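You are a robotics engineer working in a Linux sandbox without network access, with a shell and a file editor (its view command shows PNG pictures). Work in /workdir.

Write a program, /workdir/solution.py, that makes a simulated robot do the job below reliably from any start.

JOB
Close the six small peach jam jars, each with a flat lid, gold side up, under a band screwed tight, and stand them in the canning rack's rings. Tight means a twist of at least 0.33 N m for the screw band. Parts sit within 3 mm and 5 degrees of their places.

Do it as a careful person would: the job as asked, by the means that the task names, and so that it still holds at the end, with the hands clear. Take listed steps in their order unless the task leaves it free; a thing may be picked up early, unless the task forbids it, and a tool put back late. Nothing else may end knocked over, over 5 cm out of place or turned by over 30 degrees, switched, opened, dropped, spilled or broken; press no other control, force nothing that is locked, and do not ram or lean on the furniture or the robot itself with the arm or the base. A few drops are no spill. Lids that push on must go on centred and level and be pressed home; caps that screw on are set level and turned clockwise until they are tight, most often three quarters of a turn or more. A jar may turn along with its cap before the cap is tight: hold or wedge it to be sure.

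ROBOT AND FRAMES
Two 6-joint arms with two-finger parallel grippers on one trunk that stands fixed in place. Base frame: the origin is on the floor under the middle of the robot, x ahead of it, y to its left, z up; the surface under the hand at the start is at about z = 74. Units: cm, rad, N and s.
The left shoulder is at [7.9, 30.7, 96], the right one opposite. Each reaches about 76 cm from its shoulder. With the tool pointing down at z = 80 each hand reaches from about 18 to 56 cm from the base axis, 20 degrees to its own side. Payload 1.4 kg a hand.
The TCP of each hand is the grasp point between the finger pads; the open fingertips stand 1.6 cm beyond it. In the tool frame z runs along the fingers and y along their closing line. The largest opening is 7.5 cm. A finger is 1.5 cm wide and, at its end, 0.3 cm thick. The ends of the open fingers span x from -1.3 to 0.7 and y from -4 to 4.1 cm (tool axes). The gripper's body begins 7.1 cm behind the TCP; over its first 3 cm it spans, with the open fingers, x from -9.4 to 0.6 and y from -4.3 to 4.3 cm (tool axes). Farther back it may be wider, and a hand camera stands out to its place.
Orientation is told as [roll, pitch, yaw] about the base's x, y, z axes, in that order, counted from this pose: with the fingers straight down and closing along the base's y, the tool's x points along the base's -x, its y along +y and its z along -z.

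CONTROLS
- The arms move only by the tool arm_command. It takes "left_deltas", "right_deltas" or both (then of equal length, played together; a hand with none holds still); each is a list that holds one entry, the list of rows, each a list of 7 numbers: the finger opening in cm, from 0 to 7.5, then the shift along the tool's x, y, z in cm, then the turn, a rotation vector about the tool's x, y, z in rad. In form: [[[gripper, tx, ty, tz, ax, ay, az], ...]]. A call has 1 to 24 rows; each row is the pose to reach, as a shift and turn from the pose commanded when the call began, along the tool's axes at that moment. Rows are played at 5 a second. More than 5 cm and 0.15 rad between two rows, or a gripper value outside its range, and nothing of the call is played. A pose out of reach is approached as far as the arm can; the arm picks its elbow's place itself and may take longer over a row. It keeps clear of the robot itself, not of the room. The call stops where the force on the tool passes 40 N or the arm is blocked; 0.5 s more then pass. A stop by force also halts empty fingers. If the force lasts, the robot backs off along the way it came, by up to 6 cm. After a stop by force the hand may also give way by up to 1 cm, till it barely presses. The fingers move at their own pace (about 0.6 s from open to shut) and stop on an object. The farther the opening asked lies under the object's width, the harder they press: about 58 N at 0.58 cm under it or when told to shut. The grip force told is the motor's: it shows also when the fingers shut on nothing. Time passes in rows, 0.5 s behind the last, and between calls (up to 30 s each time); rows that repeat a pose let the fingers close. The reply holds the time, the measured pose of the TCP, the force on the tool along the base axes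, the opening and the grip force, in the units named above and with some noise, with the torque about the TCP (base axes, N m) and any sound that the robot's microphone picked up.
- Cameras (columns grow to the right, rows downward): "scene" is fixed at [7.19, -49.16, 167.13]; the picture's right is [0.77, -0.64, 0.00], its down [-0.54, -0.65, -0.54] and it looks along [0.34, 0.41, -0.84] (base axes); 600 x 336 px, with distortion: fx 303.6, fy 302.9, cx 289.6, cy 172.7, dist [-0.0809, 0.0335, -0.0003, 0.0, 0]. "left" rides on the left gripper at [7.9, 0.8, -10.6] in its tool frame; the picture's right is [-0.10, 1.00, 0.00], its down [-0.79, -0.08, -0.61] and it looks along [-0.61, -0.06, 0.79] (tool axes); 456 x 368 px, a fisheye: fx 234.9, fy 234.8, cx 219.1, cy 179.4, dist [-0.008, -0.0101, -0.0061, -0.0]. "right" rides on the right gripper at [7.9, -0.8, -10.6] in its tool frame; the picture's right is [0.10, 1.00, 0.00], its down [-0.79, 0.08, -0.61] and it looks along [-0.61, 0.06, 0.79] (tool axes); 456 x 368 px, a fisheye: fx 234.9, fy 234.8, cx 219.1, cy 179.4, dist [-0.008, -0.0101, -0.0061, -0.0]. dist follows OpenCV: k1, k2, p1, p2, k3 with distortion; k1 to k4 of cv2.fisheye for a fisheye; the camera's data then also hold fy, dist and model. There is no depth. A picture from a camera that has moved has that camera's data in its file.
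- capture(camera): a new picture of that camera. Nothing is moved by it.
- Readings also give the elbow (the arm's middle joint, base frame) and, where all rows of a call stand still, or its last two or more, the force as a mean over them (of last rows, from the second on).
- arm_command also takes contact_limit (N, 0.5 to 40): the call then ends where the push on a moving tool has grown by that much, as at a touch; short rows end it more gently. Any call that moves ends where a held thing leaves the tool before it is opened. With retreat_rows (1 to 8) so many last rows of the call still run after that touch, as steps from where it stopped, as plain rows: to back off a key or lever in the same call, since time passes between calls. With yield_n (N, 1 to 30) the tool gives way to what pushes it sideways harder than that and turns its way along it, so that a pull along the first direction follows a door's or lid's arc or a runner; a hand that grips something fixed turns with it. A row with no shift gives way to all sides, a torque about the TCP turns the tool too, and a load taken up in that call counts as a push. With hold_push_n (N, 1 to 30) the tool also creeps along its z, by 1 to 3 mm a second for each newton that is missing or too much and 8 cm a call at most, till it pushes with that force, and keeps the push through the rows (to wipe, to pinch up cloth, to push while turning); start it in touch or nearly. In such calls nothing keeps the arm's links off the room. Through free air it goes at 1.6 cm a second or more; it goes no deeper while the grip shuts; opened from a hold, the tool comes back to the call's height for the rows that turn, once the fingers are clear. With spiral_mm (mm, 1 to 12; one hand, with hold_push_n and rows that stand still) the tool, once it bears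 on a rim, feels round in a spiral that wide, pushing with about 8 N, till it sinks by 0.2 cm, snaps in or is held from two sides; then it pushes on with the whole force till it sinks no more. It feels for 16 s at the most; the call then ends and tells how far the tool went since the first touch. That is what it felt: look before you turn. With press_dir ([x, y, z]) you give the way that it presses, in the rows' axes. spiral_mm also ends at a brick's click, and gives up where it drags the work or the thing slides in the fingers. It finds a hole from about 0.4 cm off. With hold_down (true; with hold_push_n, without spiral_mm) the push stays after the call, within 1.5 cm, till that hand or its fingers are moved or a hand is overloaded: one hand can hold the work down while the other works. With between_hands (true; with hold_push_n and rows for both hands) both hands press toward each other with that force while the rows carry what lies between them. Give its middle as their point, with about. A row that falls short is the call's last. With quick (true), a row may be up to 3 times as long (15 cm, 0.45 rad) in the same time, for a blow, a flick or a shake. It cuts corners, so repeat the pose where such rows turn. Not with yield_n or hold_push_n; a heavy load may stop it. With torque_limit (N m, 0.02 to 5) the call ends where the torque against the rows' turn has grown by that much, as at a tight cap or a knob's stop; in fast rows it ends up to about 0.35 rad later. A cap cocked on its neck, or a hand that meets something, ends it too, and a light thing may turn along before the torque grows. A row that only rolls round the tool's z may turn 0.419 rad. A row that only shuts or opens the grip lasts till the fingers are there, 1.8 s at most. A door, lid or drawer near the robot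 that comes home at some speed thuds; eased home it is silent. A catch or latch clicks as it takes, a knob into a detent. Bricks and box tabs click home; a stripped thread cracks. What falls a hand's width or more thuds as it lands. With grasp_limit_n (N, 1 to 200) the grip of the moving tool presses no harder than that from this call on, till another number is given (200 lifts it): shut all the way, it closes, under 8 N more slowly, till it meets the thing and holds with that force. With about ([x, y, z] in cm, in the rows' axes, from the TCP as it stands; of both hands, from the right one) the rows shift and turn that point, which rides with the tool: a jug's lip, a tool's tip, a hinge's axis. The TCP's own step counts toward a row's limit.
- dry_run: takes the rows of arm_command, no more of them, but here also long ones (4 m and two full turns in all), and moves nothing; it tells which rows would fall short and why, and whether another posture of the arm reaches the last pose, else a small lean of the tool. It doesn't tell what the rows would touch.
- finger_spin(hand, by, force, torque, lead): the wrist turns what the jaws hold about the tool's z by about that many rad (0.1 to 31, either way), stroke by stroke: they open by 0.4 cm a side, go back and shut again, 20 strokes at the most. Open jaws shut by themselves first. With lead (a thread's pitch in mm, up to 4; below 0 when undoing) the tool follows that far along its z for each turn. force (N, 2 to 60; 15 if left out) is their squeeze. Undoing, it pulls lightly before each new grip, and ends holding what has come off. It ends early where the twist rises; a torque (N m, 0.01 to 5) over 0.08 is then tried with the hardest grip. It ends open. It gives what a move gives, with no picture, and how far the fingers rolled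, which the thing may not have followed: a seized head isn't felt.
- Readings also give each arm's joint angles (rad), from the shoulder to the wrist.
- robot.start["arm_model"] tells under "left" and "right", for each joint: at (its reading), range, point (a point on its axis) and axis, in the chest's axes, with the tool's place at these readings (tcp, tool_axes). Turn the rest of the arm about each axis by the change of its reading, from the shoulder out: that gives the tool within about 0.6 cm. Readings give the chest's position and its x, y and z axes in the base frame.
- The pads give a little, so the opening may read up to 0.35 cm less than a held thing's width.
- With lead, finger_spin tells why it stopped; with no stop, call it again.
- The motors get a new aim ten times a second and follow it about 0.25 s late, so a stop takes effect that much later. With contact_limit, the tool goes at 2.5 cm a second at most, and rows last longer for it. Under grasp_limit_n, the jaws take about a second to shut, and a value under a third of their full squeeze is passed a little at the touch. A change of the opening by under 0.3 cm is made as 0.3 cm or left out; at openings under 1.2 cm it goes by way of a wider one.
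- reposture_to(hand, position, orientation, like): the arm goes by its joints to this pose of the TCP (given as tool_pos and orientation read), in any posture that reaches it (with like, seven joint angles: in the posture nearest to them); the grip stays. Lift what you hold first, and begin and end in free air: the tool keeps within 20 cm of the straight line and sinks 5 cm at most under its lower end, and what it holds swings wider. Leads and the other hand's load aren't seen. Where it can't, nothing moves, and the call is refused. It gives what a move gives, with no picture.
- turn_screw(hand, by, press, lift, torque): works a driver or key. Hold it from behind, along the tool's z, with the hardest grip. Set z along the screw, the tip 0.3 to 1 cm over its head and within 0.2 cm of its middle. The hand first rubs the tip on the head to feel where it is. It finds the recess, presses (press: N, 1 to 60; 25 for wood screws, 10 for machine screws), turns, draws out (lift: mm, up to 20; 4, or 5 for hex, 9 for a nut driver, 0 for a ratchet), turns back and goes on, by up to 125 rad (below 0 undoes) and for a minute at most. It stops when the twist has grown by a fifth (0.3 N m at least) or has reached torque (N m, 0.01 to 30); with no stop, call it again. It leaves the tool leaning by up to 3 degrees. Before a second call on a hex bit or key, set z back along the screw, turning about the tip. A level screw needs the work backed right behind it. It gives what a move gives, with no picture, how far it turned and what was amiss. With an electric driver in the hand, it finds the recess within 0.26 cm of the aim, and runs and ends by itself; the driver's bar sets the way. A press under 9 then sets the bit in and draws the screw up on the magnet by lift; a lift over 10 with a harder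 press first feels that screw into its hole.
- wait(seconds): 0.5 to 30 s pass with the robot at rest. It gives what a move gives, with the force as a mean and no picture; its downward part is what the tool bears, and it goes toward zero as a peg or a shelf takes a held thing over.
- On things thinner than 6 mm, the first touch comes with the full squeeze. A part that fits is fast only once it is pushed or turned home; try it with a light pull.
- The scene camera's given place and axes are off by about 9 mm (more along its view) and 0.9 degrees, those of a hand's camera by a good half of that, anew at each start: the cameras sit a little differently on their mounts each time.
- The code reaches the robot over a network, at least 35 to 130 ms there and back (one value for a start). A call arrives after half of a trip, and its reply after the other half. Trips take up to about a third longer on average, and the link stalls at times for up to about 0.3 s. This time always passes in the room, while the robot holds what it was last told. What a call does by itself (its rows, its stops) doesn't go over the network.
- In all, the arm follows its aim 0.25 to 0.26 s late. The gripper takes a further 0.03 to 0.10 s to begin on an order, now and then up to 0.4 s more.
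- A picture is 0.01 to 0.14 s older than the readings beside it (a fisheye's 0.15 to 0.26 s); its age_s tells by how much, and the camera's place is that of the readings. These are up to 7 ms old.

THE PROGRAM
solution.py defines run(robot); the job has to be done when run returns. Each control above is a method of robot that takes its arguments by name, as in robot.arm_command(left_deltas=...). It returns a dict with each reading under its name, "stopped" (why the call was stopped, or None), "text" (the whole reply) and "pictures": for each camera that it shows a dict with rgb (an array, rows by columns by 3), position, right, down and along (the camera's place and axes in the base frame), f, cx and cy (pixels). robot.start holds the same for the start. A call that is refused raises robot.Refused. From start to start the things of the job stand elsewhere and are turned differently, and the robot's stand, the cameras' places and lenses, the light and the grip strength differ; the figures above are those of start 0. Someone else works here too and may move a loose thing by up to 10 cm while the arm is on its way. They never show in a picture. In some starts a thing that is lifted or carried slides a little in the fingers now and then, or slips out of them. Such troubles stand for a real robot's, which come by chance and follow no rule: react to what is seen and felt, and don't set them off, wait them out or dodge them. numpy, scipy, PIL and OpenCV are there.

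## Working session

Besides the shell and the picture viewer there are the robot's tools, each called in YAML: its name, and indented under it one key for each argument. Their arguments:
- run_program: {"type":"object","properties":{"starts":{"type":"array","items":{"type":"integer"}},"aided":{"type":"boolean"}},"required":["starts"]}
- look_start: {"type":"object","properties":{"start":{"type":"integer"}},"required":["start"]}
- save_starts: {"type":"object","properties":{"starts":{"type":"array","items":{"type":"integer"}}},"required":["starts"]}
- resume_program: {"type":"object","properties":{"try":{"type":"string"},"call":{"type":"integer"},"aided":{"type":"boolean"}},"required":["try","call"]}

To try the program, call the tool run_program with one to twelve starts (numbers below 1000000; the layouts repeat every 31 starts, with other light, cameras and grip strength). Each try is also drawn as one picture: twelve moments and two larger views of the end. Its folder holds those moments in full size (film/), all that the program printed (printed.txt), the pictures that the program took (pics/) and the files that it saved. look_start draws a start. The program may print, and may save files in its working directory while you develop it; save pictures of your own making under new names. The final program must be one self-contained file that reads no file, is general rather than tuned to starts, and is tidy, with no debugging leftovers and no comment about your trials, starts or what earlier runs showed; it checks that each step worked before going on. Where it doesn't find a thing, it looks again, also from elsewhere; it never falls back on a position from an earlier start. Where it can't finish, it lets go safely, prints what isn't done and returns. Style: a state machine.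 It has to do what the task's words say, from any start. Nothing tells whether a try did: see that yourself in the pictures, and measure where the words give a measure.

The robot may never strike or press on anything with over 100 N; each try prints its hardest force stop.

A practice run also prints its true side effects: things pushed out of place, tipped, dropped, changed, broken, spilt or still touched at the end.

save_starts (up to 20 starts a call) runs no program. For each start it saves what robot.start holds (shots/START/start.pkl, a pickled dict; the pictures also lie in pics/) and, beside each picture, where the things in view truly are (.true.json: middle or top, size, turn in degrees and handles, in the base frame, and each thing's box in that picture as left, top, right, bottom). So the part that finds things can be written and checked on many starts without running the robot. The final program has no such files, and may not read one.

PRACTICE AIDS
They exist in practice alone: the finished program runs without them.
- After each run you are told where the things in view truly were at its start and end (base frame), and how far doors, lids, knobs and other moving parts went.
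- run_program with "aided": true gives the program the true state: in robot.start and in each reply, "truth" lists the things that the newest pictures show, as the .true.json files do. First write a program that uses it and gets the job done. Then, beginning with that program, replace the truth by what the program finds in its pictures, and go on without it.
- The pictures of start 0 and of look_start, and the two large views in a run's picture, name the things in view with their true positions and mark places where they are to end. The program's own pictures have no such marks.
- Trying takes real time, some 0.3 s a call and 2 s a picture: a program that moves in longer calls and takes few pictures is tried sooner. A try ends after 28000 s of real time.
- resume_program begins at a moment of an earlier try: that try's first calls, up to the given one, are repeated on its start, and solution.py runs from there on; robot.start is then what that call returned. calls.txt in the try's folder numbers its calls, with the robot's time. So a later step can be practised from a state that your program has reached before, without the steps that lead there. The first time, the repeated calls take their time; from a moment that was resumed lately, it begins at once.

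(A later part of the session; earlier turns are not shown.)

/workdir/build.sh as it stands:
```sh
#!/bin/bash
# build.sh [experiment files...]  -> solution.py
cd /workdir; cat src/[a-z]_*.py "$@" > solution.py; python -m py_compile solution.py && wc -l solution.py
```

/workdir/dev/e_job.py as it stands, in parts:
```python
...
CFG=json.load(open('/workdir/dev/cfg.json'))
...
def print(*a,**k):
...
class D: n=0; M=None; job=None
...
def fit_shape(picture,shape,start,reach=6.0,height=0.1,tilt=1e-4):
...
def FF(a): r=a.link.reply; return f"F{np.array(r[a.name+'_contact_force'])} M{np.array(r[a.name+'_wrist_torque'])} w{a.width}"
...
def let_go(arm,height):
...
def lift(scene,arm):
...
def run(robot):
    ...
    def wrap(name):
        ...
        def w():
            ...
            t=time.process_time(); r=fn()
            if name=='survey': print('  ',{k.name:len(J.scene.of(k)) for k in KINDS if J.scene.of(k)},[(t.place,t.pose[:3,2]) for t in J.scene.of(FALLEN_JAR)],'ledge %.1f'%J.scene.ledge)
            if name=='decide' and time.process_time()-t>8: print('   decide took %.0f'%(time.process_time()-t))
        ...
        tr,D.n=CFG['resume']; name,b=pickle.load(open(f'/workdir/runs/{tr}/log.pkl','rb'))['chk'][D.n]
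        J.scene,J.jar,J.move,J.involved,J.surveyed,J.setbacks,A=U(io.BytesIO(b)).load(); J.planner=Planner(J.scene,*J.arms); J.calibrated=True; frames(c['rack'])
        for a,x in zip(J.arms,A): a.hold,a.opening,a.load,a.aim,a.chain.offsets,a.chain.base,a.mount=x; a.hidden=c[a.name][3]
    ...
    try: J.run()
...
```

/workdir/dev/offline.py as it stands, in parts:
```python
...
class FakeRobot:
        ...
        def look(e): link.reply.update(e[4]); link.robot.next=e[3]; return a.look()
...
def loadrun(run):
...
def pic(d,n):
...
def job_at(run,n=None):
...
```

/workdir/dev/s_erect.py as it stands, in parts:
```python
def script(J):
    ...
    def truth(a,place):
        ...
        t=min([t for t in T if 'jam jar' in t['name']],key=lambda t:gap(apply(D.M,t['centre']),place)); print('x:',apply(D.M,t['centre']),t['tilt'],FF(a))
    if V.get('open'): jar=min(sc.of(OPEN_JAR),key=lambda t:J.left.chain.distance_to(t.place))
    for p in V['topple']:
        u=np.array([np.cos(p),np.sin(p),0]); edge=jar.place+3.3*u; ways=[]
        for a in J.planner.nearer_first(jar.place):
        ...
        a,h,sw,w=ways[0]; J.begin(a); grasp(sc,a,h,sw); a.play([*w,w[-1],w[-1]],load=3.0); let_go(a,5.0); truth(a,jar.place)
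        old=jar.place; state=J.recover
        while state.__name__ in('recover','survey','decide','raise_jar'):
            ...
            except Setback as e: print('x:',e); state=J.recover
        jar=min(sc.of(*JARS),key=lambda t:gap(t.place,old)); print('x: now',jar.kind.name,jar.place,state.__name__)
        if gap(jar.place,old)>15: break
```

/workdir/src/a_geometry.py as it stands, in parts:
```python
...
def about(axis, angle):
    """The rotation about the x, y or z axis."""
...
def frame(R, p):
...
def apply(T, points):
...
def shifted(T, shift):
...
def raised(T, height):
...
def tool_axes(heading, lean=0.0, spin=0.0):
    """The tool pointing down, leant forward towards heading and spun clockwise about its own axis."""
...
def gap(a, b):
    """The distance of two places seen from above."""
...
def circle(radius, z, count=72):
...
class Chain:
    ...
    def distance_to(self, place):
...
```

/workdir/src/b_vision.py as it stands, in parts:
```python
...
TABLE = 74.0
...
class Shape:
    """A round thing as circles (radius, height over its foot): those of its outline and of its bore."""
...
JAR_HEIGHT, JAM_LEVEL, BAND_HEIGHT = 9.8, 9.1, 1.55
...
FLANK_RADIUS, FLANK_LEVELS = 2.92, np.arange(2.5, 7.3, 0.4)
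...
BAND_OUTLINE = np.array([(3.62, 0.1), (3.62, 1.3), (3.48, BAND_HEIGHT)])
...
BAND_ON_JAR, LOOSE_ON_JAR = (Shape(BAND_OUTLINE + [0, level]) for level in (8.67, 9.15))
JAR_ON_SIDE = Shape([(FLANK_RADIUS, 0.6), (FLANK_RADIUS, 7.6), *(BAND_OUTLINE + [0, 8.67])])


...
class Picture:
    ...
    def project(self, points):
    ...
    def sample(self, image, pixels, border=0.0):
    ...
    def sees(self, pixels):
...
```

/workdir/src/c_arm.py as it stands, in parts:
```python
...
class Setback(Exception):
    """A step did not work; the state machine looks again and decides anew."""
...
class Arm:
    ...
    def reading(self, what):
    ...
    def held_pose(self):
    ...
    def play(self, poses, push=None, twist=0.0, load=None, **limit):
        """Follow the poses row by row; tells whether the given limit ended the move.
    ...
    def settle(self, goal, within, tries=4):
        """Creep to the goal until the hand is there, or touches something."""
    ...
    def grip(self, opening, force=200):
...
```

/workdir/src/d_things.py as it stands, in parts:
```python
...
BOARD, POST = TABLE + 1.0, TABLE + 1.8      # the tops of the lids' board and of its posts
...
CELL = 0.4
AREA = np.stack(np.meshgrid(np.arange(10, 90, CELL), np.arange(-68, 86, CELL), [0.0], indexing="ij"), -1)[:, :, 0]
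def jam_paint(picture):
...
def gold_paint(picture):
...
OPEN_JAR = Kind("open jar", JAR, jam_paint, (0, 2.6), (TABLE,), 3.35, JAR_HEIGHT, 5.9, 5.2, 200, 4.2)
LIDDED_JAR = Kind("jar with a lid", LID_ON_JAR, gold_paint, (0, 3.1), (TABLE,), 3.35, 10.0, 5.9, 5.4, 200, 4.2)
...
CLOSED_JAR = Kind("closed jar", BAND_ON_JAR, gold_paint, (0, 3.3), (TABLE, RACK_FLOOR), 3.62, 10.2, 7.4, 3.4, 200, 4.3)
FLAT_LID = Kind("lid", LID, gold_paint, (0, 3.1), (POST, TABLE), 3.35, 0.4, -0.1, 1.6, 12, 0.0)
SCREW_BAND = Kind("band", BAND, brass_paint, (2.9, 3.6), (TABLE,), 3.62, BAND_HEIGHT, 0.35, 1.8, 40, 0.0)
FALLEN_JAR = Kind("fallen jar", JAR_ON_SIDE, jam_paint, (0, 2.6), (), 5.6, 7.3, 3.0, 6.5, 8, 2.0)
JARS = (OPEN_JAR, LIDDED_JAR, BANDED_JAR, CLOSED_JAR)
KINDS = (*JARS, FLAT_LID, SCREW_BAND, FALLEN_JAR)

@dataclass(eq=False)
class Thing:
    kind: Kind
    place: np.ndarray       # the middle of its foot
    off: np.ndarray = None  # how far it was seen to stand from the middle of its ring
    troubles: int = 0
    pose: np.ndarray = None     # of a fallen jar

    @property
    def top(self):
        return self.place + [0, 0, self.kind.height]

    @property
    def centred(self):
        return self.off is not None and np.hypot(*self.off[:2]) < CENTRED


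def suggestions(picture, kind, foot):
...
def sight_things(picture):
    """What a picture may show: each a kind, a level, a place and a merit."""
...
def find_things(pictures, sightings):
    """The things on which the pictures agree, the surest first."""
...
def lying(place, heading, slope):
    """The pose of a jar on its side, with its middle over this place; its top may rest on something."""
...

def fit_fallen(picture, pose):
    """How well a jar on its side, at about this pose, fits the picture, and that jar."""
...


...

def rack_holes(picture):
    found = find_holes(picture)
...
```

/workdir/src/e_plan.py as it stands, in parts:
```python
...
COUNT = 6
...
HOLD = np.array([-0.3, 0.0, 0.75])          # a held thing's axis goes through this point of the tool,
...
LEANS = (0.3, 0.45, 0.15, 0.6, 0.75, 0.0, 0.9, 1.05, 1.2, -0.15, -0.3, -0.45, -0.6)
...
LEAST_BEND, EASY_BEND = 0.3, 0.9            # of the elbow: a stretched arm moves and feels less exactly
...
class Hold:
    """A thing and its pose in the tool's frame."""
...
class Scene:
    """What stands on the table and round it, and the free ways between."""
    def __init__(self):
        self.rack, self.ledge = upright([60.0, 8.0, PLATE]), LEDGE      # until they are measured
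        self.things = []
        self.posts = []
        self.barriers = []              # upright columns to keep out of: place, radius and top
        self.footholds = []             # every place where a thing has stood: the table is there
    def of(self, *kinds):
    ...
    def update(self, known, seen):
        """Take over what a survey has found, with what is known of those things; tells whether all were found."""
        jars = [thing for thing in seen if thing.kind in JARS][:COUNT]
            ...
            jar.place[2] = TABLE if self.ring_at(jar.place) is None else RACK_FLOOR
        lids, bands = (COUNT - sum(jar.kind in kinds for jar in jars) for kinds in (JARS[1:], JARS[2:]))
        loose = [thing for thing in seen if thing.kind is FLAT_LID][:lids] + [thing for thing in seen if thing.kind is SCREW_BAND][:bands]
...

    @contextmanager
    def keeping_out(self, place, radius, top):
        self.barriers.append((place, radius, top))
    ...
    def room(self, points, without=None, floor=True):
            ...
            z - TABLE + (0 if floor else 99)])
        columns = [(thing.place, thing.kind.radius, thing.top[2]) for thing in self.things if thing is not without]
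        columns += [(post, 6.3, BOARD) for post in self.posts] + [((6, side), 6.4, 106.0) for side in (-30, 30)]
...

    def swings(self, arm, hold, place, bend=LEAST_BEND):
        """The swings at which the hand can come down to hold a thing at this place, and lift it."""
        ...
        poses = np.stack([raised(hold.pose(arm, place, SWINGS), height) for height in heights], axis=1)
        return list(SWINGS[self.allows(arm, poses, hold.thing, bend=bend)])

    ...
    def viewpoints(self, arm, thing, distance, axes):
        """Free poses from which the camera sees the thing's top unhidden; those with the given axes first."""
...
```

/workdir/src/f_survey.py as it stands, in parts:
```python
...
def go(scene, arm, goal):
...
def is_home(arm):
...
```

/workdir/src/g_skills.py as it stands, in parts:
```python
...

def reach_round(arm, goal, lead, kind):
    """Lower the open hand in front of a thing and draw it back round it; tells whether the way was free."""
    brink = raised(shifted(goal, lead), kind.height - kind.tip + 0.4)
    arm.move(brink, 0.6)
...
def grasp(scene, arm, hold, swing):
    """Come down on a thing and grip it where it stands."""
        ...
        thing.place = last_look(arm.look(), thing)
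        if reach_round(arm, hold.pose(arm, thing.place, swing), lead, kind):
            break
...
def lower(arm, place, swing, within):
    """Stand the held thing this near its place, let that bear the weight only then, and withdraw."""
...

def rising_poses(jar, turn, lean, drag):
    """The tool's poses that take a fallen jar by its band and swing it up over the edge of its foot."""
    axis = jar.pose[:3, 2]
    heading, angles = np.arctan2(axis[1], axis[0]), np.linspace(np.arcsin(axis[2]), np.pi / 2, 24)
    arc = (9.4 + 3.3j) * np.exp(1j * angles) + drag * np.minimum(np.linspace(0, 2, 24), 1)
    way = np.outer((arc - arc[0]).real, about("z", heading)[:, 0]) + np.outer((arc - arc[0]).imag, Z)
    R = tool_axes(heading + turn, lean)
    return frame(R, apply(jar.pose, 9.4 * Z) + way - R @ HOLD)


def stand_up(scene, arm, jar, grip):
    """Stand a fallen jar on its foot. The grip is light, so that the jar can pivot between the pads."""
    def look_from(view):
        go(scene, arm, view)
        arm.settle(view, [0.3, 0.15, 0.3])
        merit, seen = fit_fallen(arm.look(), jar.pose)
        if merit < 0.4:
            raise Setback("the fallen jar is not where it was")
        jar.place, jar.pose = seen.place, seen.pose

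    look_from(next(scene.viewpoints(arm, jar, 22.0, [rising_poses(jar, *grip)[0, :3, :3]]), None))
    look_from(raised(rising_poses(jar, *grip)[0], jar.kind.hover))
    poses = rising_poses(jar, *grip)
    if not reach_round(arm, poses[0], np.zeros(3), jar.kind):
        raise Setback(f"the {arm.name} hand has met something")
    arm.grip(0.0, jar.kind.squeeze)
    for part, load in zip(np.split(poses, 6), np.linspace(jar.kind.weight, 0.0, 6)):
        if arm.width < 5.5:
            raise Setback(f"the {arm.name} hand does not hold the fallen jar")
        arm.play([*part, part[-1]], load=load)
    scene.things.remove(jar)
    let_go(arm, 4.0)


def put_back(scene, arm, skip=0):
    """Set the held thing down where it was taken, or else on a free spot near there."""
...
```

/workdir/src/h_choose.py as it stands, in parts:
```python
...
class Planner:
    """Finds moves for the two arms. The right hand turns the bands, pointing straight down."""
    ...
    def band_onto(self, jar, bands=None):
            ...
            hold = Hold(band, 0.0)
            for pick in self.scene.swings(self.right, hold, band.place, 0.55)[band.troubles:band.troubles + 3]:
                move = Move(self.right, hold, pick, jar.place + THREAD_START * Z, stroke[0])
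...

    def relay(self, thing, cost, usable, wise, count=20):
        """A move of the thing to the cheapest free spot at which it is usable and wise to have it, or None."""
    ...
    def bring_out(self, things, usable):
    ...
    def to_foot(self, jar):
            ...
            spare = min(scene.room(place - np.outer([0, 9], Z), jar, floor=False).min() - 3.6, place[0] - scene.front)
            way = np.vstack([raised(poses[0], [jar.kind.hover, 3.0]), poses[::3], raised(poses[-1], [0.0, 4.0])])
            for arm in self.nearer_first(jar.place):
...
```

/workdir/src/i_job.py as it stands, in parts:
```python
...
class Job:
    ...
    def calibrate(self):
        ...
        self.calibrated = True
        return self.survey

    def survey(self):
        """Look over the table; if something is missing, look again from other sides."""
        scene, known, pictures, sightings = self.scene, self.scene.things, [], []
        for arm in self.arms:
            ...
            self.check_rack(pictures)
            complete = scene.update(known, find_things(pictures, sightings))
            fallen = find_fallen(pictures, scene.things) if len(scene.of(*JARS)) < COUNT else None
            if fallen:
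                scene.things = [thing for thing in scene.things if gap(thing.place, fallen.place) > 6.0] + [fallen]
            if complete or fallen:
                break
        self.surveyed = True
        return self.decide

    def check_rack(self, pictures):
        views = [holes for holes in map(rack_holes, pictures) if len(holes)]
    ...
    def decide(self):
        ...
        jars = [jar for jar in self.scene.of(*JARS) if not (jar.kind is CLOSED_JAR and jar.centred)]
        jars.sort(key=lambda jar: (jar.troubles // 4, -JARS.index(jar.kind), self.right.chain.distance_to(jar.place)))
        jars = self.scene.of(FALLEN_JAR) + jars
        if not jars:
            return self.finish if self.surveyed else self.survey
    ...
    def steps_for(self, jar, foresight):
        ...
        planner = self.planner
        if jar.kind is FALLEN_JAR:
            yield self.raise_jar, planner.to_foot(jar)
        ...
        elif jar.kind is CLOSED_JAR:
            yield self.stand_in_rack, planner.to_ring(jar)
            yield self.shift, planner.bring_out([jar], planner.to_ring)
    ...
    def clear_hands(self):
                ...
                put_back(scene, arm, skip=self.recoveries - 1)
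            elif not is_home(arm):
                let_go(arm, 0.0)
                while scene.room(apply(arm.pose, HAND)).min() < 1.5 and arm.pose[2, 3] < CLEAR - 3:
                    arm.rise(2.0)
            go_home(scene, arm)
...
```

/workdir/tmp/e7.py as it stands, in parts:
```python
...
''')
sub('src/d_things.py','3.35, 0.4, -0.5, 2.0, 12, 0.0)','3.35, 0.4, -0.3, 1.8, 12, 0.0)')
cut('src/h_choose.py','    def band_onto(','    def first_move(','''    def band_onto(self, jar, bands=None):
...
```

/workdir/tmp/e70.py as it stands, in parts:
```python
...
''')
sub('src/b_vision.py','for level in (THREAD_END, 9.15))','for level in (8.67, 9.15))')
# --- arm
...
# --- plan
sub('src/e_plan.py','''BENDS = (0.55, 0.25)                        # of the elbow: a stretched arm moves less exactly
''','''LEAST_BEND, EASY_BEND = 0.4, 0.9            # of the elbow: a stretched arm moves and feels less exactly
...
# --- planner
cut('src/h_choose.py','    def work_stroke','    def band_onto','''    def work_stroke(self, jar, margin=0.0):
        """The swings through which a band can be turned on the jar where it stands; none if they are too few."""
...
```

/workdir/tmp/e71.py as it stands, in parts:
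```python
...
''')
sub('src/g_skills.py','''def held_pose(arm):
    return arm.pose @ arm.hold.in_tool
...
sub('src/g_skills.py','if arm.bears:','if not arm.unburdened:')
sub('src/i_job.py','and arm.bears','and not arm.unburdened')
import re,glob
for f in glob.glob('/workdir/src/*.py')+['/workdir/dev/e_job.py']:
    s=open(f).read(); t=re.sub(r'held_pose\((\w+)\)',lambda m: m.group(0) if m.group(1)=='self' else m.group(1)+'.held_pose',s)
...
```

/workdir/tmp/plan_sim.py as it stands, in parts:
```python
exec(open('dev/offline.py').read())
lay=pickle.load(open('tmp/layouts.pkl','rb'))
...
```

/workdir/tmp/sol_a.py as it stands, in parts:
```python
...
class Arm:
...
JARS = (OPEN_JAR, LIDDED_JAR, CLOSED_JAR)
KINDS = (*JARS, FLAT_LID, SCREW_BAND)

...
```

```bash
cd /workdir && python3 - <<'E'
import sys; sys.path.insert(0,'tmp'); from ed import *
sub('src/b_vision.py','JAR_ON_SIDE = Shape([(FLANK_RADIUS, 0.6), (FLANK_RADIUS, 7.6), *(BAND_OUTLINE + [0, 8.67])])\n',
'''OPEN_ON_SIDE = Shape([(FLANK_RADIUS, 0.6), (FLANK_RADIUS, 8.0), (2.7, JAM_LEVEL)])
CLOSED_ON_SIDE = Shape([(FLANK_RADIUS, 0.6), (FLANK_RADIUS, 7.6), *(BAND_OUTLINE + [0, 8.67])])
''')
cut('src/d_things.py','FALLEN_JAR = Kind','JARS = (OPEN_JAR,','')
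sub('src/d_things.py',', SCREW_BAND, FALLEN_JAR)',', SCREW_BAND)')
cut('src/d_things.py','class Thing:','    @property\n    def centred','''class Thing:
    kind: Kind
    place: np.ndarray           # the middle of its foot, or of what it covers when it has fallen over
    off: np.ndarray = None      # how far it was seen to stand from the middle of its ring
    fallen: np.ndarray = None   # its pose, if it lies on its side
    troubles: int = 0

    @property
    def radius(self):
        return self.kind.radius if self.fallen is None else 5.6

    @property
    def top(self):
        return self.place + (self.kind.height if self.fallen is None else 6.8 + 9.0 * abs(self.fallen[2, 2])) * Z

''')
cut('src/d_things.py','def fit_fallen(','def rack_holes(','''def fit_fallen(picture, jar, pose):
    """How well the jar, on its side at about this pose, fits the picture, and its exact pose.

    Its band tells which end is the top; so does the place that it fell from."""
    shape = CLOSED_ON_SIDE if jar.kind in JARS[2:] else OPEN_ON_SIDE
    fit = fit_shape(picture, shape, pose, reach=12.0, tilt=np.array([0.2, 0.08]))
    top, foot = (picture.sample(gold_paint(picture), picture.project(apply(fit.pose, circle(3.5, z, 24)[8:17])))
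                 for z in (9.4, 1.0))
    away = (apply(fit.pose, 4.9 * Z) - (jar.place if jar.fallen is None else jar.fallen[:3, 3])) @ fit.pose[:3, 2]
    ends = 0.3 * np.mean(top - foot) if shape is CLOSED_ON_SIDE else 0.4 * min(np.sign(away), 0.0)
    return fit.support * min(1.0, 2 * fit.seen) + ends, fit.pose


def lay_down(jar, pose):
    jar.fallen, jar.place, jar.off = pose, np.r_[apply(pose, 4.9 * Z)[:2], TABLE], None
    jar.kind = OPEN_JAR if jar.kind is LIDDED_JAR else jar.kind


def find_fallen(pictures, jar, others):
    """The pose at which a missing jar lies on its side, or None: the pictures agree on jam where no jar stands."""
    points, votes, views = AREA + (TABLE + 3.4) * Z, 0.0, 0.3
    for picture in pictures:
        pixels = picture.project(points)
        seen = picture.sees(pixels) & (gap(points, picture.pose[:3, 3]) < 1.5 * (picture.pose[2, 3] - TABLE))
        votes, views = votes + seen * picture.sample(jam_paint(picture), pixels), views + seen
    blobs = gaussian_filter(votes / views, 2.0 / CELL) - gaussian_filter(votes / views, 5.0 / CELL)
    peaks = AREA[(blobs > 0.15) & (blobs >= cv2.dilate(blobs, np.ones((9, 9), np.uint8)))] + TABLE * Z
    for place in peaks[np.argsort(gap(peaks, jar.place))]:
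        if any(gap(place, other.place) < 6.0 for other in others):
            continue
        shown = [picture for picture in pictures if picture.sees(picture.project(place + circle(5.0, 3.4, 8))).all()]
        shown = sorted(shown, key=lambda picture: gap(picture.pose[:3, 3], place))[:3]
        guesses = [fit_fallen(picture, jar, lying(place, heading, slope))
                   for picture, heading, slope in product(shown, np.arange(0, 6.2, 0.3), (0.05, 0.5))]
        trials = [[fit_fallen(picture, jar, pose) for picture in shown]
                  for _, pose in sorted(guesses, key=lambda fit: -fit[0])[:8]]
        fits = max(trials, key=lambda fits: sum(merit for merit, _ in fits), default=[(0.0, None)])
        merit, pose = max(fits, key=lambda fit: fit[0])
        if merit > 0.6:
            return pose
    return None


''')
sub('src/e_plan.py','''        self.things = []
''','''        self.things = []
        self.lost = []                  # jars that the last survey has missed
''')
sub('src/e_plan.py','with what is known of those things; tells whether all were found."""','with what is known of those things."""')
cut('src/e_plan.py','        lids, bands = (COUNT - sum','    @contextmanager\n    def keeping_out','''        self.things, self.lost = jars, [old for old in known if old.kind in JARS][:COUNT - len(jars)]
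        for kind, count in self.needs().items():
            self.things += [thing for thing in seen if thing.kind is kind][:count]
        for thing in self.things:
            marks = self.posts if thing.place[2] > BOARD else self.footholds
            if all(gap(thing.place, mark) > 3.0 for mark in marks):
                marks.append(thing.place)

    def needs(self):
        """How many loose lids and bands there must be."""
        return {FLAT_LID: COUNT - len(self.of(*JARS[1:])), SCREW_BAND: COUNT - len(self.of(*JARS[2:]))}

    @property
    def complete(self):
        return len(self.of(*JARS)) == COUNT and all(len(self.of(kind)) >= count for kind, count in self.needs().items())

''')
sub('src/e_plan.py','(thing.place, thing.kind.radius, thing.top[2]) for','(thing.place, thing.radius, thing.top[2]) for')
sub('src/i_job.py','self.scene, self.scene.things, [], []','self.scene, self.scene.things + self.scene.lost, [], []')
cut('src/i_job.py','            complete = scene.update','        self.surveyed = True','''            scene.update(known, find_things(pictures, sightings))
            for jar in list(scene.lost):
                pose = find_fallen(pictures, jar, scene.of(*JARS))
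                if pose is not None:
                    lay_down(jar, pose)
                    scene.lost.remove(jar)
                    scene.things = [thing for thing in scene.things if gap(thing.place, jar.place) > 5.0] + [jar]
            if scene.complete:
                break
''')
sub('src/i_job.py','        jars = self.scene.of(FALLEN_JAR) + jars\n','')
sub('src/i_job.py','''        jars.sort(key=lambda jar: (jar.troubles // 4, -JARS.index(jar.kind), self.right.chain.distance_to(jar.place)))
''','''        jars.sort(key=lambda jar: (jar.troubles // 4, jar.fallen is None, -JARS.index(jar.kind),
                                   self.right.chain.distance_to(jar.place)))
''')
sub('src/i_job.py','if jar.kind is FALLEN_JAR:','if jar.fallen is not None:')
sub('src/i_job.py','''grip)
        return self.survey''','''grip)
        return self.decide''')
sub('src/i_job.py','''            elif not is_home(arm):
''','''            elif not is_home(arm):
                if arm.hold is not None:
                    arm.hold.thing.place = np.r_[arm.held_pose[:2, 3], arm.hold.thing.place[2]]
''')
cut('src/g_skills.py','def rising_poses(','def put_back(','''def rising_poses(jar, turn, lean, drag):
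    """The tool's poses that take a fallen jar by its top and swing it up over the edge of its foot."""
    axis, height = jar.fallen[:3, 2], jar.kind.height - 0.8
    heading, angles = np.arctan2(axis[1], axis[0]), np.linspace(np.arcsin(axis[2]), np.pi / 2, 24)
    arc = (height + 3.3j) * np.exp(1j * angles) + drag * np.minimum(np.linspace(0, 2, 24), 1)
    way = np.outer((arc - arc[0]).real, about("z", heading)[:, 0]) + np.outer((arc - arc[0]).imag, Z)
    R = tool_axes(heading + turn, lean)
    return frame(R, apply(jar.fallen, height * Z) + way - R @ HOLD)


def stand_up(scene, arm, jar, grip):
    """Stand a fallen jar on its foot. The grip is light, so that the jar can pivot between the pads."""
    def look_from(view):
        go(scene, arm, view)
        arm.settle(view, [0.3, 0.15, 0.3])
        merit, pose = fit_fallen(arm.look(), jar, jar.fallen)
        if merit < 0.4:
            raise Setback("the fallen jar is not where it was")
        lay_down(jar, pose)
        return rising_poses(jar, *grip)

    poses = look_from(next(scene.viewpoints(arm, jar, 22.0, rising_poses(jar, *grip)[:1, :3, :3]), None))
    poses = look_from(raised(poses[0], 6.5))
    if not reach_round(arm, poses[0], np.zeros(3), 4.6):
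        raise Setback(f"the {arm.name} hand has met something")
    arm.grip(0.0, 8)
    for part, load in zip(np.split(poses, 6), np.linspace(jar.kind.weight / 2, 0.0, 6)):
        if arm.width < 5.5:
            raise Setback(f"the {arm.name} hand does not hold the fallen jar")
        arm.play([*part, part[-1]], load=load)
    jar.fallen, jar.place = None, np.r_[apply(arm.pose, HOLD)[:2], TABLE]
    let_go(arm, 4.0)


''')
sub('src/g_skills.py','def reach_round(arm, goal, lead, kind):','def reach_round(arm, goal, lead, depth):')
sub('src/g_skills.py','raised(shifted(goal, lead), kind.height - kind.tip + 0.4)','raised(shifted(goal, lead), depth + 0.4)')
sub('src/g_skills.py','swing), lead, kind):','swing), lead, kind.height - kind.tip):')
sub('src/h_choose.py','[jar.kind.hover, 3.0]','[6.5, 3.0]')
sub('dev/e_job.py',"[(t.place,t.pose[:3,2]) for t in J.scene.of(FALLEN_JAR)],","*[('fallen',t.place,t.fallen[:3,2]) for t in J.scene.things if t.fallen is not None],")
sub('dev/e_job.py',"J.planner=Planner(J.scene,*J.arms); J.calibrated=True; frames","J.scene.__dict__.setdefault('lost',[]); J.planner=Planner(J.scene,*J.arms); J.calibrated=True; frames")
sub('dev/offline.py',"J.planner=Planner(J.scene,*J.arms); J.calibrated=True","J.scene.__dict__.setdefault('lost',[]); J.planner=Planner(J.scene,*J.arms); J.calibrated=True")
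E
cat > tmp/fall.py <<'E'
import sys; sys.path.insert(0,'/workdir/dev'); from offline import *
for run,a,b,kind,old in (('029_start12',413,452,CLOSED_JAR,(27.7,-10.2)),('027_start3',634,675,CLOSED_JAR,(33,-16)),('037_start12',449,490,CLOSED_JAR,(32.9,-5)),('042_start12',414,448,OPEN_JAR,(41.6,31.4)),('042_start12',460,495,OPEN_JAR,(41.6,31.4))):
    d=loadrun(run); P=[pic(d,p[0]) for p in d['pics'] if a<=p[0]<=b and p[2]=='overview']
    S=[s for p in P for s in sight_things(p)]; T=find_things(P,S); jar=Thing(kind,np.array([*old,TABLE]))
    t=time.process_time(); F=find_fallen(P,jar,[t for t in T if t.kind in JARS]); print(run,len(P),None if F is None else (apply(F,4.9*Z),F[:3,2],max(fit_fallen(p,jar,F)[0] for p in P)),'%.1f'%(time.process_time()-t),[t for p in P for t in [(apply(d['M'],t['centre']),t['tilt']) for t in p.truth if 'jam jar' in t['name'] and t['tilt']>30]][0])
d=loadrun('042_start12')
for n in (450,452,532,534): m,G=fit_fallen(pic(d,n),jar,F); print(n,m,apply(G,4.9*Z),G[:3,2])
E
python3 tmp/fall.py; grep -n "update(" tmp/fake.py tmp/plan_sim.py
```

```text
029_start12 18 (array([33.88, -5.91, 77.17]), array([0.62, 0.79, 0.02]), np.float64(1.030513280082023)) 3.8 (array([33.91, -6.09, 77.3 ]), 87)
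027_start3 19 (array([ 40.06, -12.85,  77.21]), array([0.93, 0.37, 0.03]), np.float64(1.1663716527346137)) 3.9 (array([ 39.78, -13.29,  77.4 ]), 87)
037_start12 15 (array([38.43, -5.46, 79.11]), array([ 0.87, -0.08,  0.49]), np.float64(0.8233953377178737)) 3.9 (array([38.53, -5.53, 79.  ]), 59)
042_start12 15 (array([47.21, 26.16, 77.24]), array([ 0.65, -0.76,  0.03]), np.float64(0.8926553672316384)) 3.6 (array([47.15, 26.15, 77.3 ]), 88)
042_start12 14 (array([47.3 , 26.22, 77.29]), array([ 0.65, -0.76,  0.04]), np.float64(0.9548022598870056)) 3.5 (array([47.24, 26.25, 77.3 ]), 88)
450 0.7556818181818182 [47.4  25.79 77.07] [ 0.65 -0.76  0.01]
452 0.7011494252873564 [47.28 25.88 77.26] [ 0.64 -0.77  0.02]
532 0.6477272727272727 [47.35 25.99 77.41] [ 0.64 -0.76  0.05]
534 0.6477272727272727 [47.4  26.14 77.4 ] [ 0.64 -0.76  0.06]
tmp/fake.py:24:    g.update(fit_shape=lambda p,sh,start,*a,**k:Fit(start,1,1),paint_share=lambda *a:1,find_jam=lambda p,x:x,rack_holes=lambda p:[],rack_shift=lambda *a:None,find_ledge=lambda p:J.scene.ledge,sight_things=lambda p:[],calibrate_arms=lambda sc,a:sc.rack,find_things=lambda *a:[Thing(CLOSED_JAR if t.kind is BANDED_JAR else t.kind,t.place.copy()) for t in J.scene.things])
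tmp/plan_sim.py:9:    return J,J.scene.update([],th)
```

```bash
cd /workdir && sed -i 's/return J,J.scene.update(\[\],th)/J.scene.update([],th); return J,J.scene.complete/' tmp/plan_sim.py; python3 - <<'E'
s=open('dev/s_erect.py').read()
s=s.replace("        old=jar.place;","        old=jar.place.copy();").replace("print('x: now',jar.kind.name,jar.place,state.__name__)","print('x: now',jar.kind.name,jar.place,state.__name__); truth(a,jar.place)")
s=s.replace("    if V.get('open'): jar=min(sc.of(OPEN_JAR),key=lambda t:J.left.chain.distance_to(t.place))\n    for p in V['topple']:\n","    for which,p in V['topple']:\n        jar=min(sc.of(OPEN_JAR),key=lambda t:J.left.chain.distance_to(t.place)) if which=='o' else min(sc.of(CLOSED_JAR),key=lambda t:t.place[0])\n")
open('dev/s_erect.py','w').write(s)
E
echo '{"resume":["029_start12",398],"state":"decide","script":"s_erect.py","max_setbacks":0,"v":{"topple":[["o",-0.9],["c",-0.3],["o",-2.3],["c",1.9],["o",0.1],["c",-1.4]]}}' > dev/cfg.json; ./build.sh dev/e_job.py
```

```text
2373 solution.py
```

resume_program:
  try: "029_start12"
  call: 398
  aided: true

```text
start 12: the program ran to its end; ended at 1070 s after 192 calls; force stops 0; side effects: jj lid1 on the floor; jj jar2 on the floor; jj band2 on the floor; picture: runs/043_start12/film.png
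truly, at the start (base frame, cm): canning rack middle [48.3, -0.9, 75.6], turned -89.0 degrees; small peach jam jar middle [66.5, 47.6, 78.9], turned -141.0 degrees; flat jam lid middle [48.8, -26.5, 76.0], turned -171.0 degrees; small peach jam jar middle [28.1, 20.6, 78.9], turned -124.0 degrees; flat jam lid middle [50.4, -36.3, 76.0], turned -171.0 degrees; small peach jam jar middle [63.5, 2.7, 78.9], turned -105.0 degrees; flat jam lid middle [52.0, -46.2, 76.0], turned -171.0 degrees; small peach jam jar middle [54.6, 42.7, 78.9], turned -172.0 degrees; flat jam lid middle [58.7, -24.9, 76.0], turned -171.0 degrees; small peach jam jar middle [41.9, 31.2, 78.9], turned -93.0 degrees; flat jam lid middle [60.3, -34.7, 76.0], turned -171.0 degrees; small peach jam jar middle [42.0, 42.1, 78.9], turned 74.0 degrees; flat jam lid middle [61.9, -44.6, 76.0], turned -171.0 degrees; screw band middle [29.9, -14.7, 74.8], turned 69.0 degrees; screw band middle [29.7, 31.4, 74.8], turned -107.0 degrees; screw band middle [34.6, -32.4, 74.8], turned -157.0 degrees
truly, at the end (base frame, cm): canning rack middle [48.4, -0.8, 75.6], turned -88.0 degrees; small peach jam jar middle [66.5, 47.6, 78.9], turned -141.0 degrees; flat jam lid middle [53.0, 9.1, 84.3], turned 163.0 degrees; small peach jam jar middle [52.9, 9.1, 79.4], turned 127.0 degrees; flat jam lid middle [52.0, -46.2, 76.0], turned -171.0 degrees; small peach jam jar middle [54.6, 42.7, 78.9], turned -172.0 degrees; flat jam lid middle [58.7, -24.9, 76.0], turned -171.0 degrees; small peach jam jar middle [42.4, 31.5, 78.9], turned -107.0 degrees; flat jam lid middle [60.3, -34.7, 76.0], turned -171.0 degrees; small peach jam jar middle [42.0, 42.1, 78.9], turned 74.0 degrees; flat jam lid middle [61.9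, -44.6, 76.0], turned -171.0 degrees; screw band middle [52.9, 9.1, 83.9], turned 137.0 degrees; screw band middle [29.7, 31.4, 74.8], turned -107.0 degrees; screw band middle [30.6, 8.5, 74.8], turned -35.0 degrees; screw band middle [38.3, -51.0, 74.8], turned 102.0 degrees; screw band middle [29.5, 43.0, 74.8], turned -9.0 degrees
413 x: [47.34 26.25 77.3 ] 88 F[ 0.2  0.2 -1.5] M[ 0.   -0.02 -0.01] w7.5
473 x: now open jar [42.17 31.58 74.  ] stand_in_rack
474 x: [42.   31.71 78.9 ] 0 F[ 0.3  0.4 -0.4] M[0.03 0.01 0.03] w7.5
490 x: [52.91 -3.5   3.4 ] 86 F[-0.3 -0.3 -0.3] M[-0.01  0.    0.04] w7.5
589 x: now closed jar [52.99  9.06 74.55] shift
590 x: [52.7  9.4 79.4] 0 F[ 0.   0.1 -0.3] M[0.   0.03 0.  ] w7.5
590 calls 590 setbacks 0 cpu 22
```

```bash
cd /workdir
cat > dev/s_slip.py <<'E'
def script(J):
    sc=J.scene; m=J.move; a=m.arm; jar=J.jar; V=CFG.get('v',{})
    CLOSED_JAR.squeeze=V.get('squeeze',200); CLOSED_JAR.tip=V.get('tip',CLOSED_JAR.tip)
    def truth():
        a.look(); L=[t for t in a.link.reply['truth'] if 'jam jar' in t['name']]
        t=min(L,key=lambda t:gap(apply(D.M,t['centre']),jar.place)); print('x:',apply(D.M,t['centre']),t['tilt'],'tcp',a.pose[:3,3],FF(a),a.reading('gripper_force')); return t['tilt']
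    J.begin(a,jar)
    for i in range(V.get('n',1)):
        hold=Hold(jar,V.get('lean',m.hold.lean)); grasp(sc,a,hold,m.pick)
        if V.get('look'): truth()
        try:
            lift(sc,a); print('x: held',FF(a)); lower(a,*hold.origin,0.5)
        except Setback as e:
            print('x:',e); truth(); let_go(a,3.0)
            if truth()>20: break
E
echo '{"resume":["029_start12",398],"state":"decide","script":"s_slip.py","max_setbacks":0,"v":{"n":12}}' > dev/cfg.json
```

```text
(no output)
```

resume_program:
  try: "029_start12"
  call: 398
  aided: true

```text
start 12: the program ran to its end; ended at 1062 s after 219 calls; force stops 0; side effects: none; picture: runs/044_start12/film.png
truly, at the start (base frame, cm): canning rack middle [48.3, -0.9, 75.6], turned -89.0 degrees; small peach jam jar middle [66.5, 47.6, 78.9], turned -141.0 degrees; flat jam lid middle [48.8, -26.5, 76.0], turned -171.0 degrees; small peach jam jar middle [28.1, 20.6, 78.9], turned -124.0 degrees; flat jam lid middle [50.4, -36.3, 76.0], turned -171.0 degrees; small peach jam jar middle [63.5, 2.7, 78.9], turned -105.0 degrees; flat jam lid middle [52.0, -46.2, 76.0], turned -171.0 degrees; small peach jam jar middle [54.6, 42.7, 78.9], turned -172.0 degrees; flat jam lid middle [58.7, -24.9, 76.0], turned -171.0 degrees; small peach jam jar middle [41.9, 31.2, 78.9], turned -93.0 degrees; flat jam lid middle [60.3, -34.7, 76.0], turned -171.0 degrees; small peach jam jar middle [42.0, 42.1, 78.9], turned 74.0 degrees; flat jam lid middle [61.9, -44.6, 76.0], turned -171.0 degrees; screw band middle [29.9, -14.7, 74.8], turned 69.0 degrees; screw band middle [29.7, 31.4, 74.8], turned -107.0 degrees; screw band middle [34.6, -32.4, 74.8], turned -157.0 degrees
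truly, at the end (base frame, cm): canning rack middle [48.3, -0.8, 75.6], turned -89.0 degrees; small peach jam jar middle [66.5, 47.6, 78.9], turned -141.0 degrees; flat jam lid middle [53.0, 9.1, 84.3], turned 163.0 degrees; small peach jam jar middle [52.9, 9.0, 79.4], turned 127.0 degrees; flat jam lid middle [27.3, -10.0, 83.8], turned 128.0 degrees; small peach jam jar middle [27.2, -10.0, 78.9], turned 168.0 degrees; flat jam lid middle [52.0, -46.2, 76.0], turned -171.0 degrees; small peach jam jar middle [54.6, 42.7, 78.9], turned -172.0 degrees; flat jam lid middle [58.7, -24.9, 76.0], turned -171.0 degrees; small peach jam jar middle [41.9, 31.2, 78.9], turned -93.0 degrees; flat jam lid middle [60.3, -34.7, 76.0], turned -171.0 degrees; small peach jam jar middle [42.0, 42.1, 78.9], turned 74.0 degrees; flat jam lid middle [61.9, -44.6, 76.0], turned -171.0 degrees; screw band middle [52.9, 9.0, 83.9], turned 137.0 degrees; screw band middle [29.7, 31.4, 74.8], turned -107.0 degrees; screw band middle [27.2, -10.0, 83.4], turned -118.0 degrees
409 x: held F[-0.2  0.9 -4.2] M[-0.02  0.01  0.  ] w7.22
429 x: held F[ 0.8  1.  -5.2] M[-0.02  0.02  0.01] w7.22
446 x: held F[ 0.1  0.6 -4.3] M[ 0.03  0.02 -0.01] w7.22
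464 x: held F[-0.2  0.3 -4.2] M[-0.04  0.03  0.01] w7.22
482 x: held F[-0.6 -0.1 -5.3] M[-0.06  0.    0.03] w7.22
499 x: held F[-0.1  0.8 -5. ] M[-0.01 -0.06 -0.06] w7.22
518 x: held F[ 0.8  0.8 -4.5] M[ 0.01 -0.03 -0.03] w7.22
539 x: held F[ 0.9  0.3 -5. ] M[ 0.    0.01 -0.03] w7.19
556 x: held F[ 1.   0.2 -4.3] M[-0.01 -0.01 -0.01] w7.19
573 x: held F[ 0.9 -0.2 -4.8] M[0.   0.03 0.  ] w7.19
591 x: held F[ 0.4 -0.1 -4.7] M[-0.03  0.    0.02] w7.16
610 x: held F[-0.3  0.2 -4.8] M[-0.02 -0.02  0.02] w7.16
617 calls 617 setbacks 0 cpu 2
```

```bash
cd /workdir && python3 - <<'E'
import sys; sys.path.insert(0,'tmp'); from ed import *
sub('src/h_choose.py','    def relay(self','''    def is_shut_in(self, thing):
        """Whether a full rack would leave no hand the room to take the thing."""
        scene, things = self.scene, self.scene.things
        scene.things = [Thing(CLOSED_JAR, ring) for ring in scene.rings]
        grips = product((self.right, self.left), [Hold(thing, lean) for lean in LEANS])
        free = any(scene.swings(arm, hold, thing.place, margin=0.3) for arm, hold in grips)
        scene.things = things
        return not free

    def free_shut_in(self, others):
        """A move that brings out one of these things if it would be shut in, or None."""
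        return self.bring_out(filter(self.is_shut_in, others), lambda thing: not self.is_shut_in(thing))

    def relay(self''')
sub('src/e_plan.py','def swings(self, arm, hold, place, bend=LEAST_BEND):','def swings(self, arm, hold, place, **demands):')
sub('src/e_plan.py','hold.thing, bend=bend)])','hold.thing, **demands)])')
sub('src/h_choose.py','band.place, 0.55)','band.place, bend=0.55)')
sub('src/i_job.py','''            yield self.stand_in_rack,''','''            yield self.shift, planner.free_shut_in(self.scene.of(*JARS[:3], FLAT_LID, SCREW_BAND))
            yield self.stand_in_rack,''')
E
cat > tmp/shut.py <<'E'
import sys; sys.path.insert(0,'/workdir/dev'); from offline import *
import os
for r in sys.argv[1:]:
    d=loadrun(r); n=min(k for k,v in d['chk'].items() if v[0] in('shift','put_lid')); J=job_at(r,n); t=time.process_time()
    S=[x for x in J.scene.things if J.planner.is_shut_in(x)]; t1=time.process_time()-t
    m=J.planner.free_shut_in(J.scene.things)
    print(r,[(x.kind.name,x.place[:2].round(1).tolist()) for x in S],m and (m.arm.name,m.hold.lean,m.place),'%.1f %.1f'%(t1,time.process_time()-t))
E
python3 tmp/shut.py 029_start{0,1,7,9,10,12,13,15,16,17,18,19} 028_start{3,4,6,8,11,14} 027_start{2,5}; awk -F'[: ]+' '{n=$1==""?$2:$1} n+0>=190 && n+0<=240' runs/029_start13/trace.txt | cut -c1-190; python3 tmp/jumps.py 029_start13 | cut -c1-170 | head -20
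```

```text
029_start0 [] None 0.1 0.1
029_start1 [] None 0.1 0.1
029_start7 [('open jar', [20.7, 19.3]), ('band', [23.3, -4.7])] ('left', -0.15, array([48.18, 38.25, 74.  ])) 0.2 0.3
029_start9 [] None 0.1 0.1
029_start10 [] None 0.1 0.1
029_start12 [('open jar', [63.4, 3.0])] ('left', 0.9, array([28.28, -3.01, 74.  ])) 0.1 0.1
029_start13 [] None 0.1 0.2
029_start15 [] None 0.1 0.1
029_start16 [] None 0.1 0.1
029_start17 [] None 0.1 0.1
029_start18 [('band', [23.6, 24.2]), ('band', [20.5, 1.8])] ('left', -0.15, array([26.02, -5.23, 74.  ])) 0.2 0.4
029_start19 [] None 0.1 0.1
028_start3 [] None 0.1 0.1
028_start4 [] None 0.1 0.1
028_start6 [('band', [23.2, 9.3])] ('left', -0.15, array([28.51, -0.29, 74.  ])) 0.1 0.3
028_start8 [] None 0.1 0.1
028_start11 [('band', [27.6, 12.4])] ('left', 0.0, array([28.1 ,  2.55, 74.  ])) 0.1 0.3
028_start14 [] None 0.1 0.2
027_start2 [] None 0.1 0.1
027_start5 [] None 0.1 0.1
   191 grip_jar_body  F[0.1 0.3 0.3] M[-0.04  0.04 -0.01] w6.28
   199 twist_band True [ 33.4  -25.97  85.57] F[ 0.1  0.3 -3.9] M[ 0.06 -0.06  0.07] w7.19
   216 release [26.58 -2.21 73.84]  F[ 0.8 -0.8 -0.5] M[0.05 0.09 0.01] w7.19
218 STAND_IN_RACK left closed jar [26.58 -2.21 74.02] lean 0.30 0.0 > [45.72 15.47 74.55] 0.0
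   221 locate BAND_ON_JAR d[-0.19 -0.34  0.12] s0.70/1.00 true-est [-0.07  0.26 -0.12] t0
   225 last_loo BAND_ON_JAR d[0.1  0.01 0.04] s0.77/1.00 true-est [-0.17  0.25 -0.17] t0
   231 grasp  [26.44 -2.57 74.17] F[ 0.  -0.7  0.7] M[-0.01 -0.06  0.  ] w7.22
   233 lift  [26.46 -2.44 76.62] F[ 0.2  0.6 -5.2] M[ 0.    0.03 -0.01] w7.22
235 RECOVER 
029_start13
   98 shift let_go  jam jar [23.9  -4.37 78.9 ] t 1 tool [23.93 -4.52 81.91] 6.6
   121 shift let_go  jam jar [25.82 -2.59 78.9 ] t 0 tool [26.02 -2.65 81.36] 6.58
   125 put_lid locate ing rack [42.57 12.14 75.6 ] t 0 tool [ 38.66 -26.7   84.89] 7.5
   296 stand_in_rack let_go  jam jar [52.42 16.54 79.4 ] t 0 tool [52.04 16.86 83.51] 7.22
   371 shift let_go  jam jar [26.94 -0.2  78.9 ] t 1 tool [26.68 -0.19 81.78] 6.6
   422 shift let_go rew band [ 55.26 -37.19  74.8 ] t 1 tool [ 56.13 -37.61  76.31] 7.2
   457 start_thread lift  jam jar [26.14 -0.39 80.8 ] t 1 tool [26.33 -0.58 86.5 ] 7.11
   539 stand_in_rack let_go  jam jar [51.82  6.75 79.5 ] t 2 tool [51.48  7.09 83.74] 7.18
   709 stand_in_rack let_go  jam jar [42.62 17.14 79.4 ] t 0 tool [42.37 17.23 83.48] 7.11
   817 shift let_go rew band [33.88 32.33 74.8 ] t 0 tool [33.55 32.38 75.95] 7.22
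   928 stand_in_rack let_go  jam jar [42.12  7.35 79.5 ] t 1 tool [41.86  7.64 83.68] 7.19
   990 recover set_down  jam jar [41.43  8.05 81.  ] t 9 tool [41.55  8.03 87.26] 7.09
   1008 recover let_go  jam jar [42.83 17.84 79.4 ] t 0 tool [39.5   9.01 81.87] 7.5
   1359 stand_in_rack let_go  jam jar [33.13 17.94 79.4 ] t 0 tool [32.74 18.15 83.44] 7.15
   1615 start_thread lift  jam jar [26.93 -1.3  80.8 ] t 2 tool [27.09 -1.18 85.94] 7.22
   1712 stand_in_rack let_go  jam jar [32.63  8.34 79.4 ] t 1 tool [32.63  8.46 83.56] 7.12
```

```bash
cd /workdir && python3 - <<'E'
import sys; sys.path.insert(0,'/workdir/dev'); from offline import *
for run in ('029_start13','028_start13'):
    d=loadrun(run); last=None
    for p in d['pics']:
        t=[t for t in p[-1] or [] if 'rack' in t['name']]
        if t:
            k=(*t[0]['centre'][:2],t[0]['yaw'])
            if last is None or np.abs(np.subtract(k,last[1])).max()>0.6: print(run,last and last[0],'->',p[0],p[1],p[2],k,p[4][:3,3])
            last=(p[0],k)
E
awk -F'[: ]+' '{n=$1==""?$2:$1} n+0<=126' runs/029_start13/trace.txt | cut -c1-170 | head -24; grep -o "side effects[^;]*;" runs/029_start13/*.txt | head -2; ls runs/029_start13
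```

```text
029_start13 None -> 4 left survey_rack (33.8, 11.2, 178.0) [36.22 12.28 99.38]
029_start13 121 -> 125 right locate (40.5, 12.3, 177.0) [ 38.66 -26.7   84.89]
028_start13 None -> 4 left survey_rack (33.8, 11.2, 178.0) [36.08 12.3  99.55]
0 CALIBRATE 
misfit [(9, 0.58), (9, 0.92)]
48 SURVEY 
   {'open jar': 6, 'lid': 6, 'band': 6} ledge 18.4
74 SHIFT left open jar [21.65 27.19 74.  ] lean 0.30 0.0 > [24.02 -4.57 74.  ] 0.8
   76 locate JAR d[ 0.02 -0.05  0.12] s0.60/1.00 true-est [ 0.16  0.02 -0.12] t0
   78 locate JAR d[ 0.23  0.07 -0.03] s0.98/1.00 true-est [-0.05 -0.1   0.03] t0
   81 last_loo JAR d[-0.07 -0.13 -0.06] s0.82/1.00 true-est [0.02 0.03 0.09] t0
   87 grasp  [21.8  27.11 73.91] F[2.1 0.2 2. ] M[-0.1   0.03  0.01] w6.6
   89 lift  [23.24 27.11 76.2 ] F[-0.4 -0.6 -4.1] M[0.03 0.   0.02] w6.6
   98 release [23.95 -4.54 74.14]  F[-1.5  0.3  0.4] M[-0.09 -0.05 -0.01] w6.6
100 SHIFT right open jar [23.95 -4.54 74.  ] lean 0.00 -0.5 > [26.02 -2.57 74.  ] 0.0
   103 locate JAR d[ 0.14  0.17 -0.01] s0.75/1.00 true-est [-0.19  0.01  0.01] t0
   105 last_loo JAR d[ 0.06  0.05 -0.06] s0.93/1.00 true-est [-0.25 -0.04  0.07] t0
   111 grasp  [24.14 -4.3  73.93] F[1.1 1.2 1.4] M[0.08 0.09 0.02] w6.58
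   113 lift  [23.58 -4.9  75.92] F[-0.8 -0.6 -4. ] M[-0.01  0.04  0.02] w6.58
   121 release [26.13 -2.56 73.92]  F[ 0.3 -0.3  2.1] M[0.01 0.14 0.02] w6.58
123 PUT_LID right lid [ 35.53 -27.79  75.8 ] lean 0.00 0.0 > [26.13 -2.56 83.65] 0.0
   125 locate LID d[ 0.24 -0.05 -0.07] s0.86/1.00 true-est [-0.6   0.25  0.07] t0
  [193] stopped: stopped in row 22 (right hand): the torque grew by the amount asked; the commanded pose is now the measured one
stand_in_rack: the rack has moved
   {'open jar': 5, 'closed jar': 1, 'lid': 5, 'band': 5} ledge 18.4
  [474] stopped: stopped in row 6 (right hand): the torque grew by the amount asked; the commanded pose is now the measured one
  [663] stopped: stopped in row 21 (right hand): the torque grew by the amount asked; the commanded pose is now the measured one
calls.txt
film
film.png
log.pkl
pics
printed.txt
solution.py
trace.txt
```

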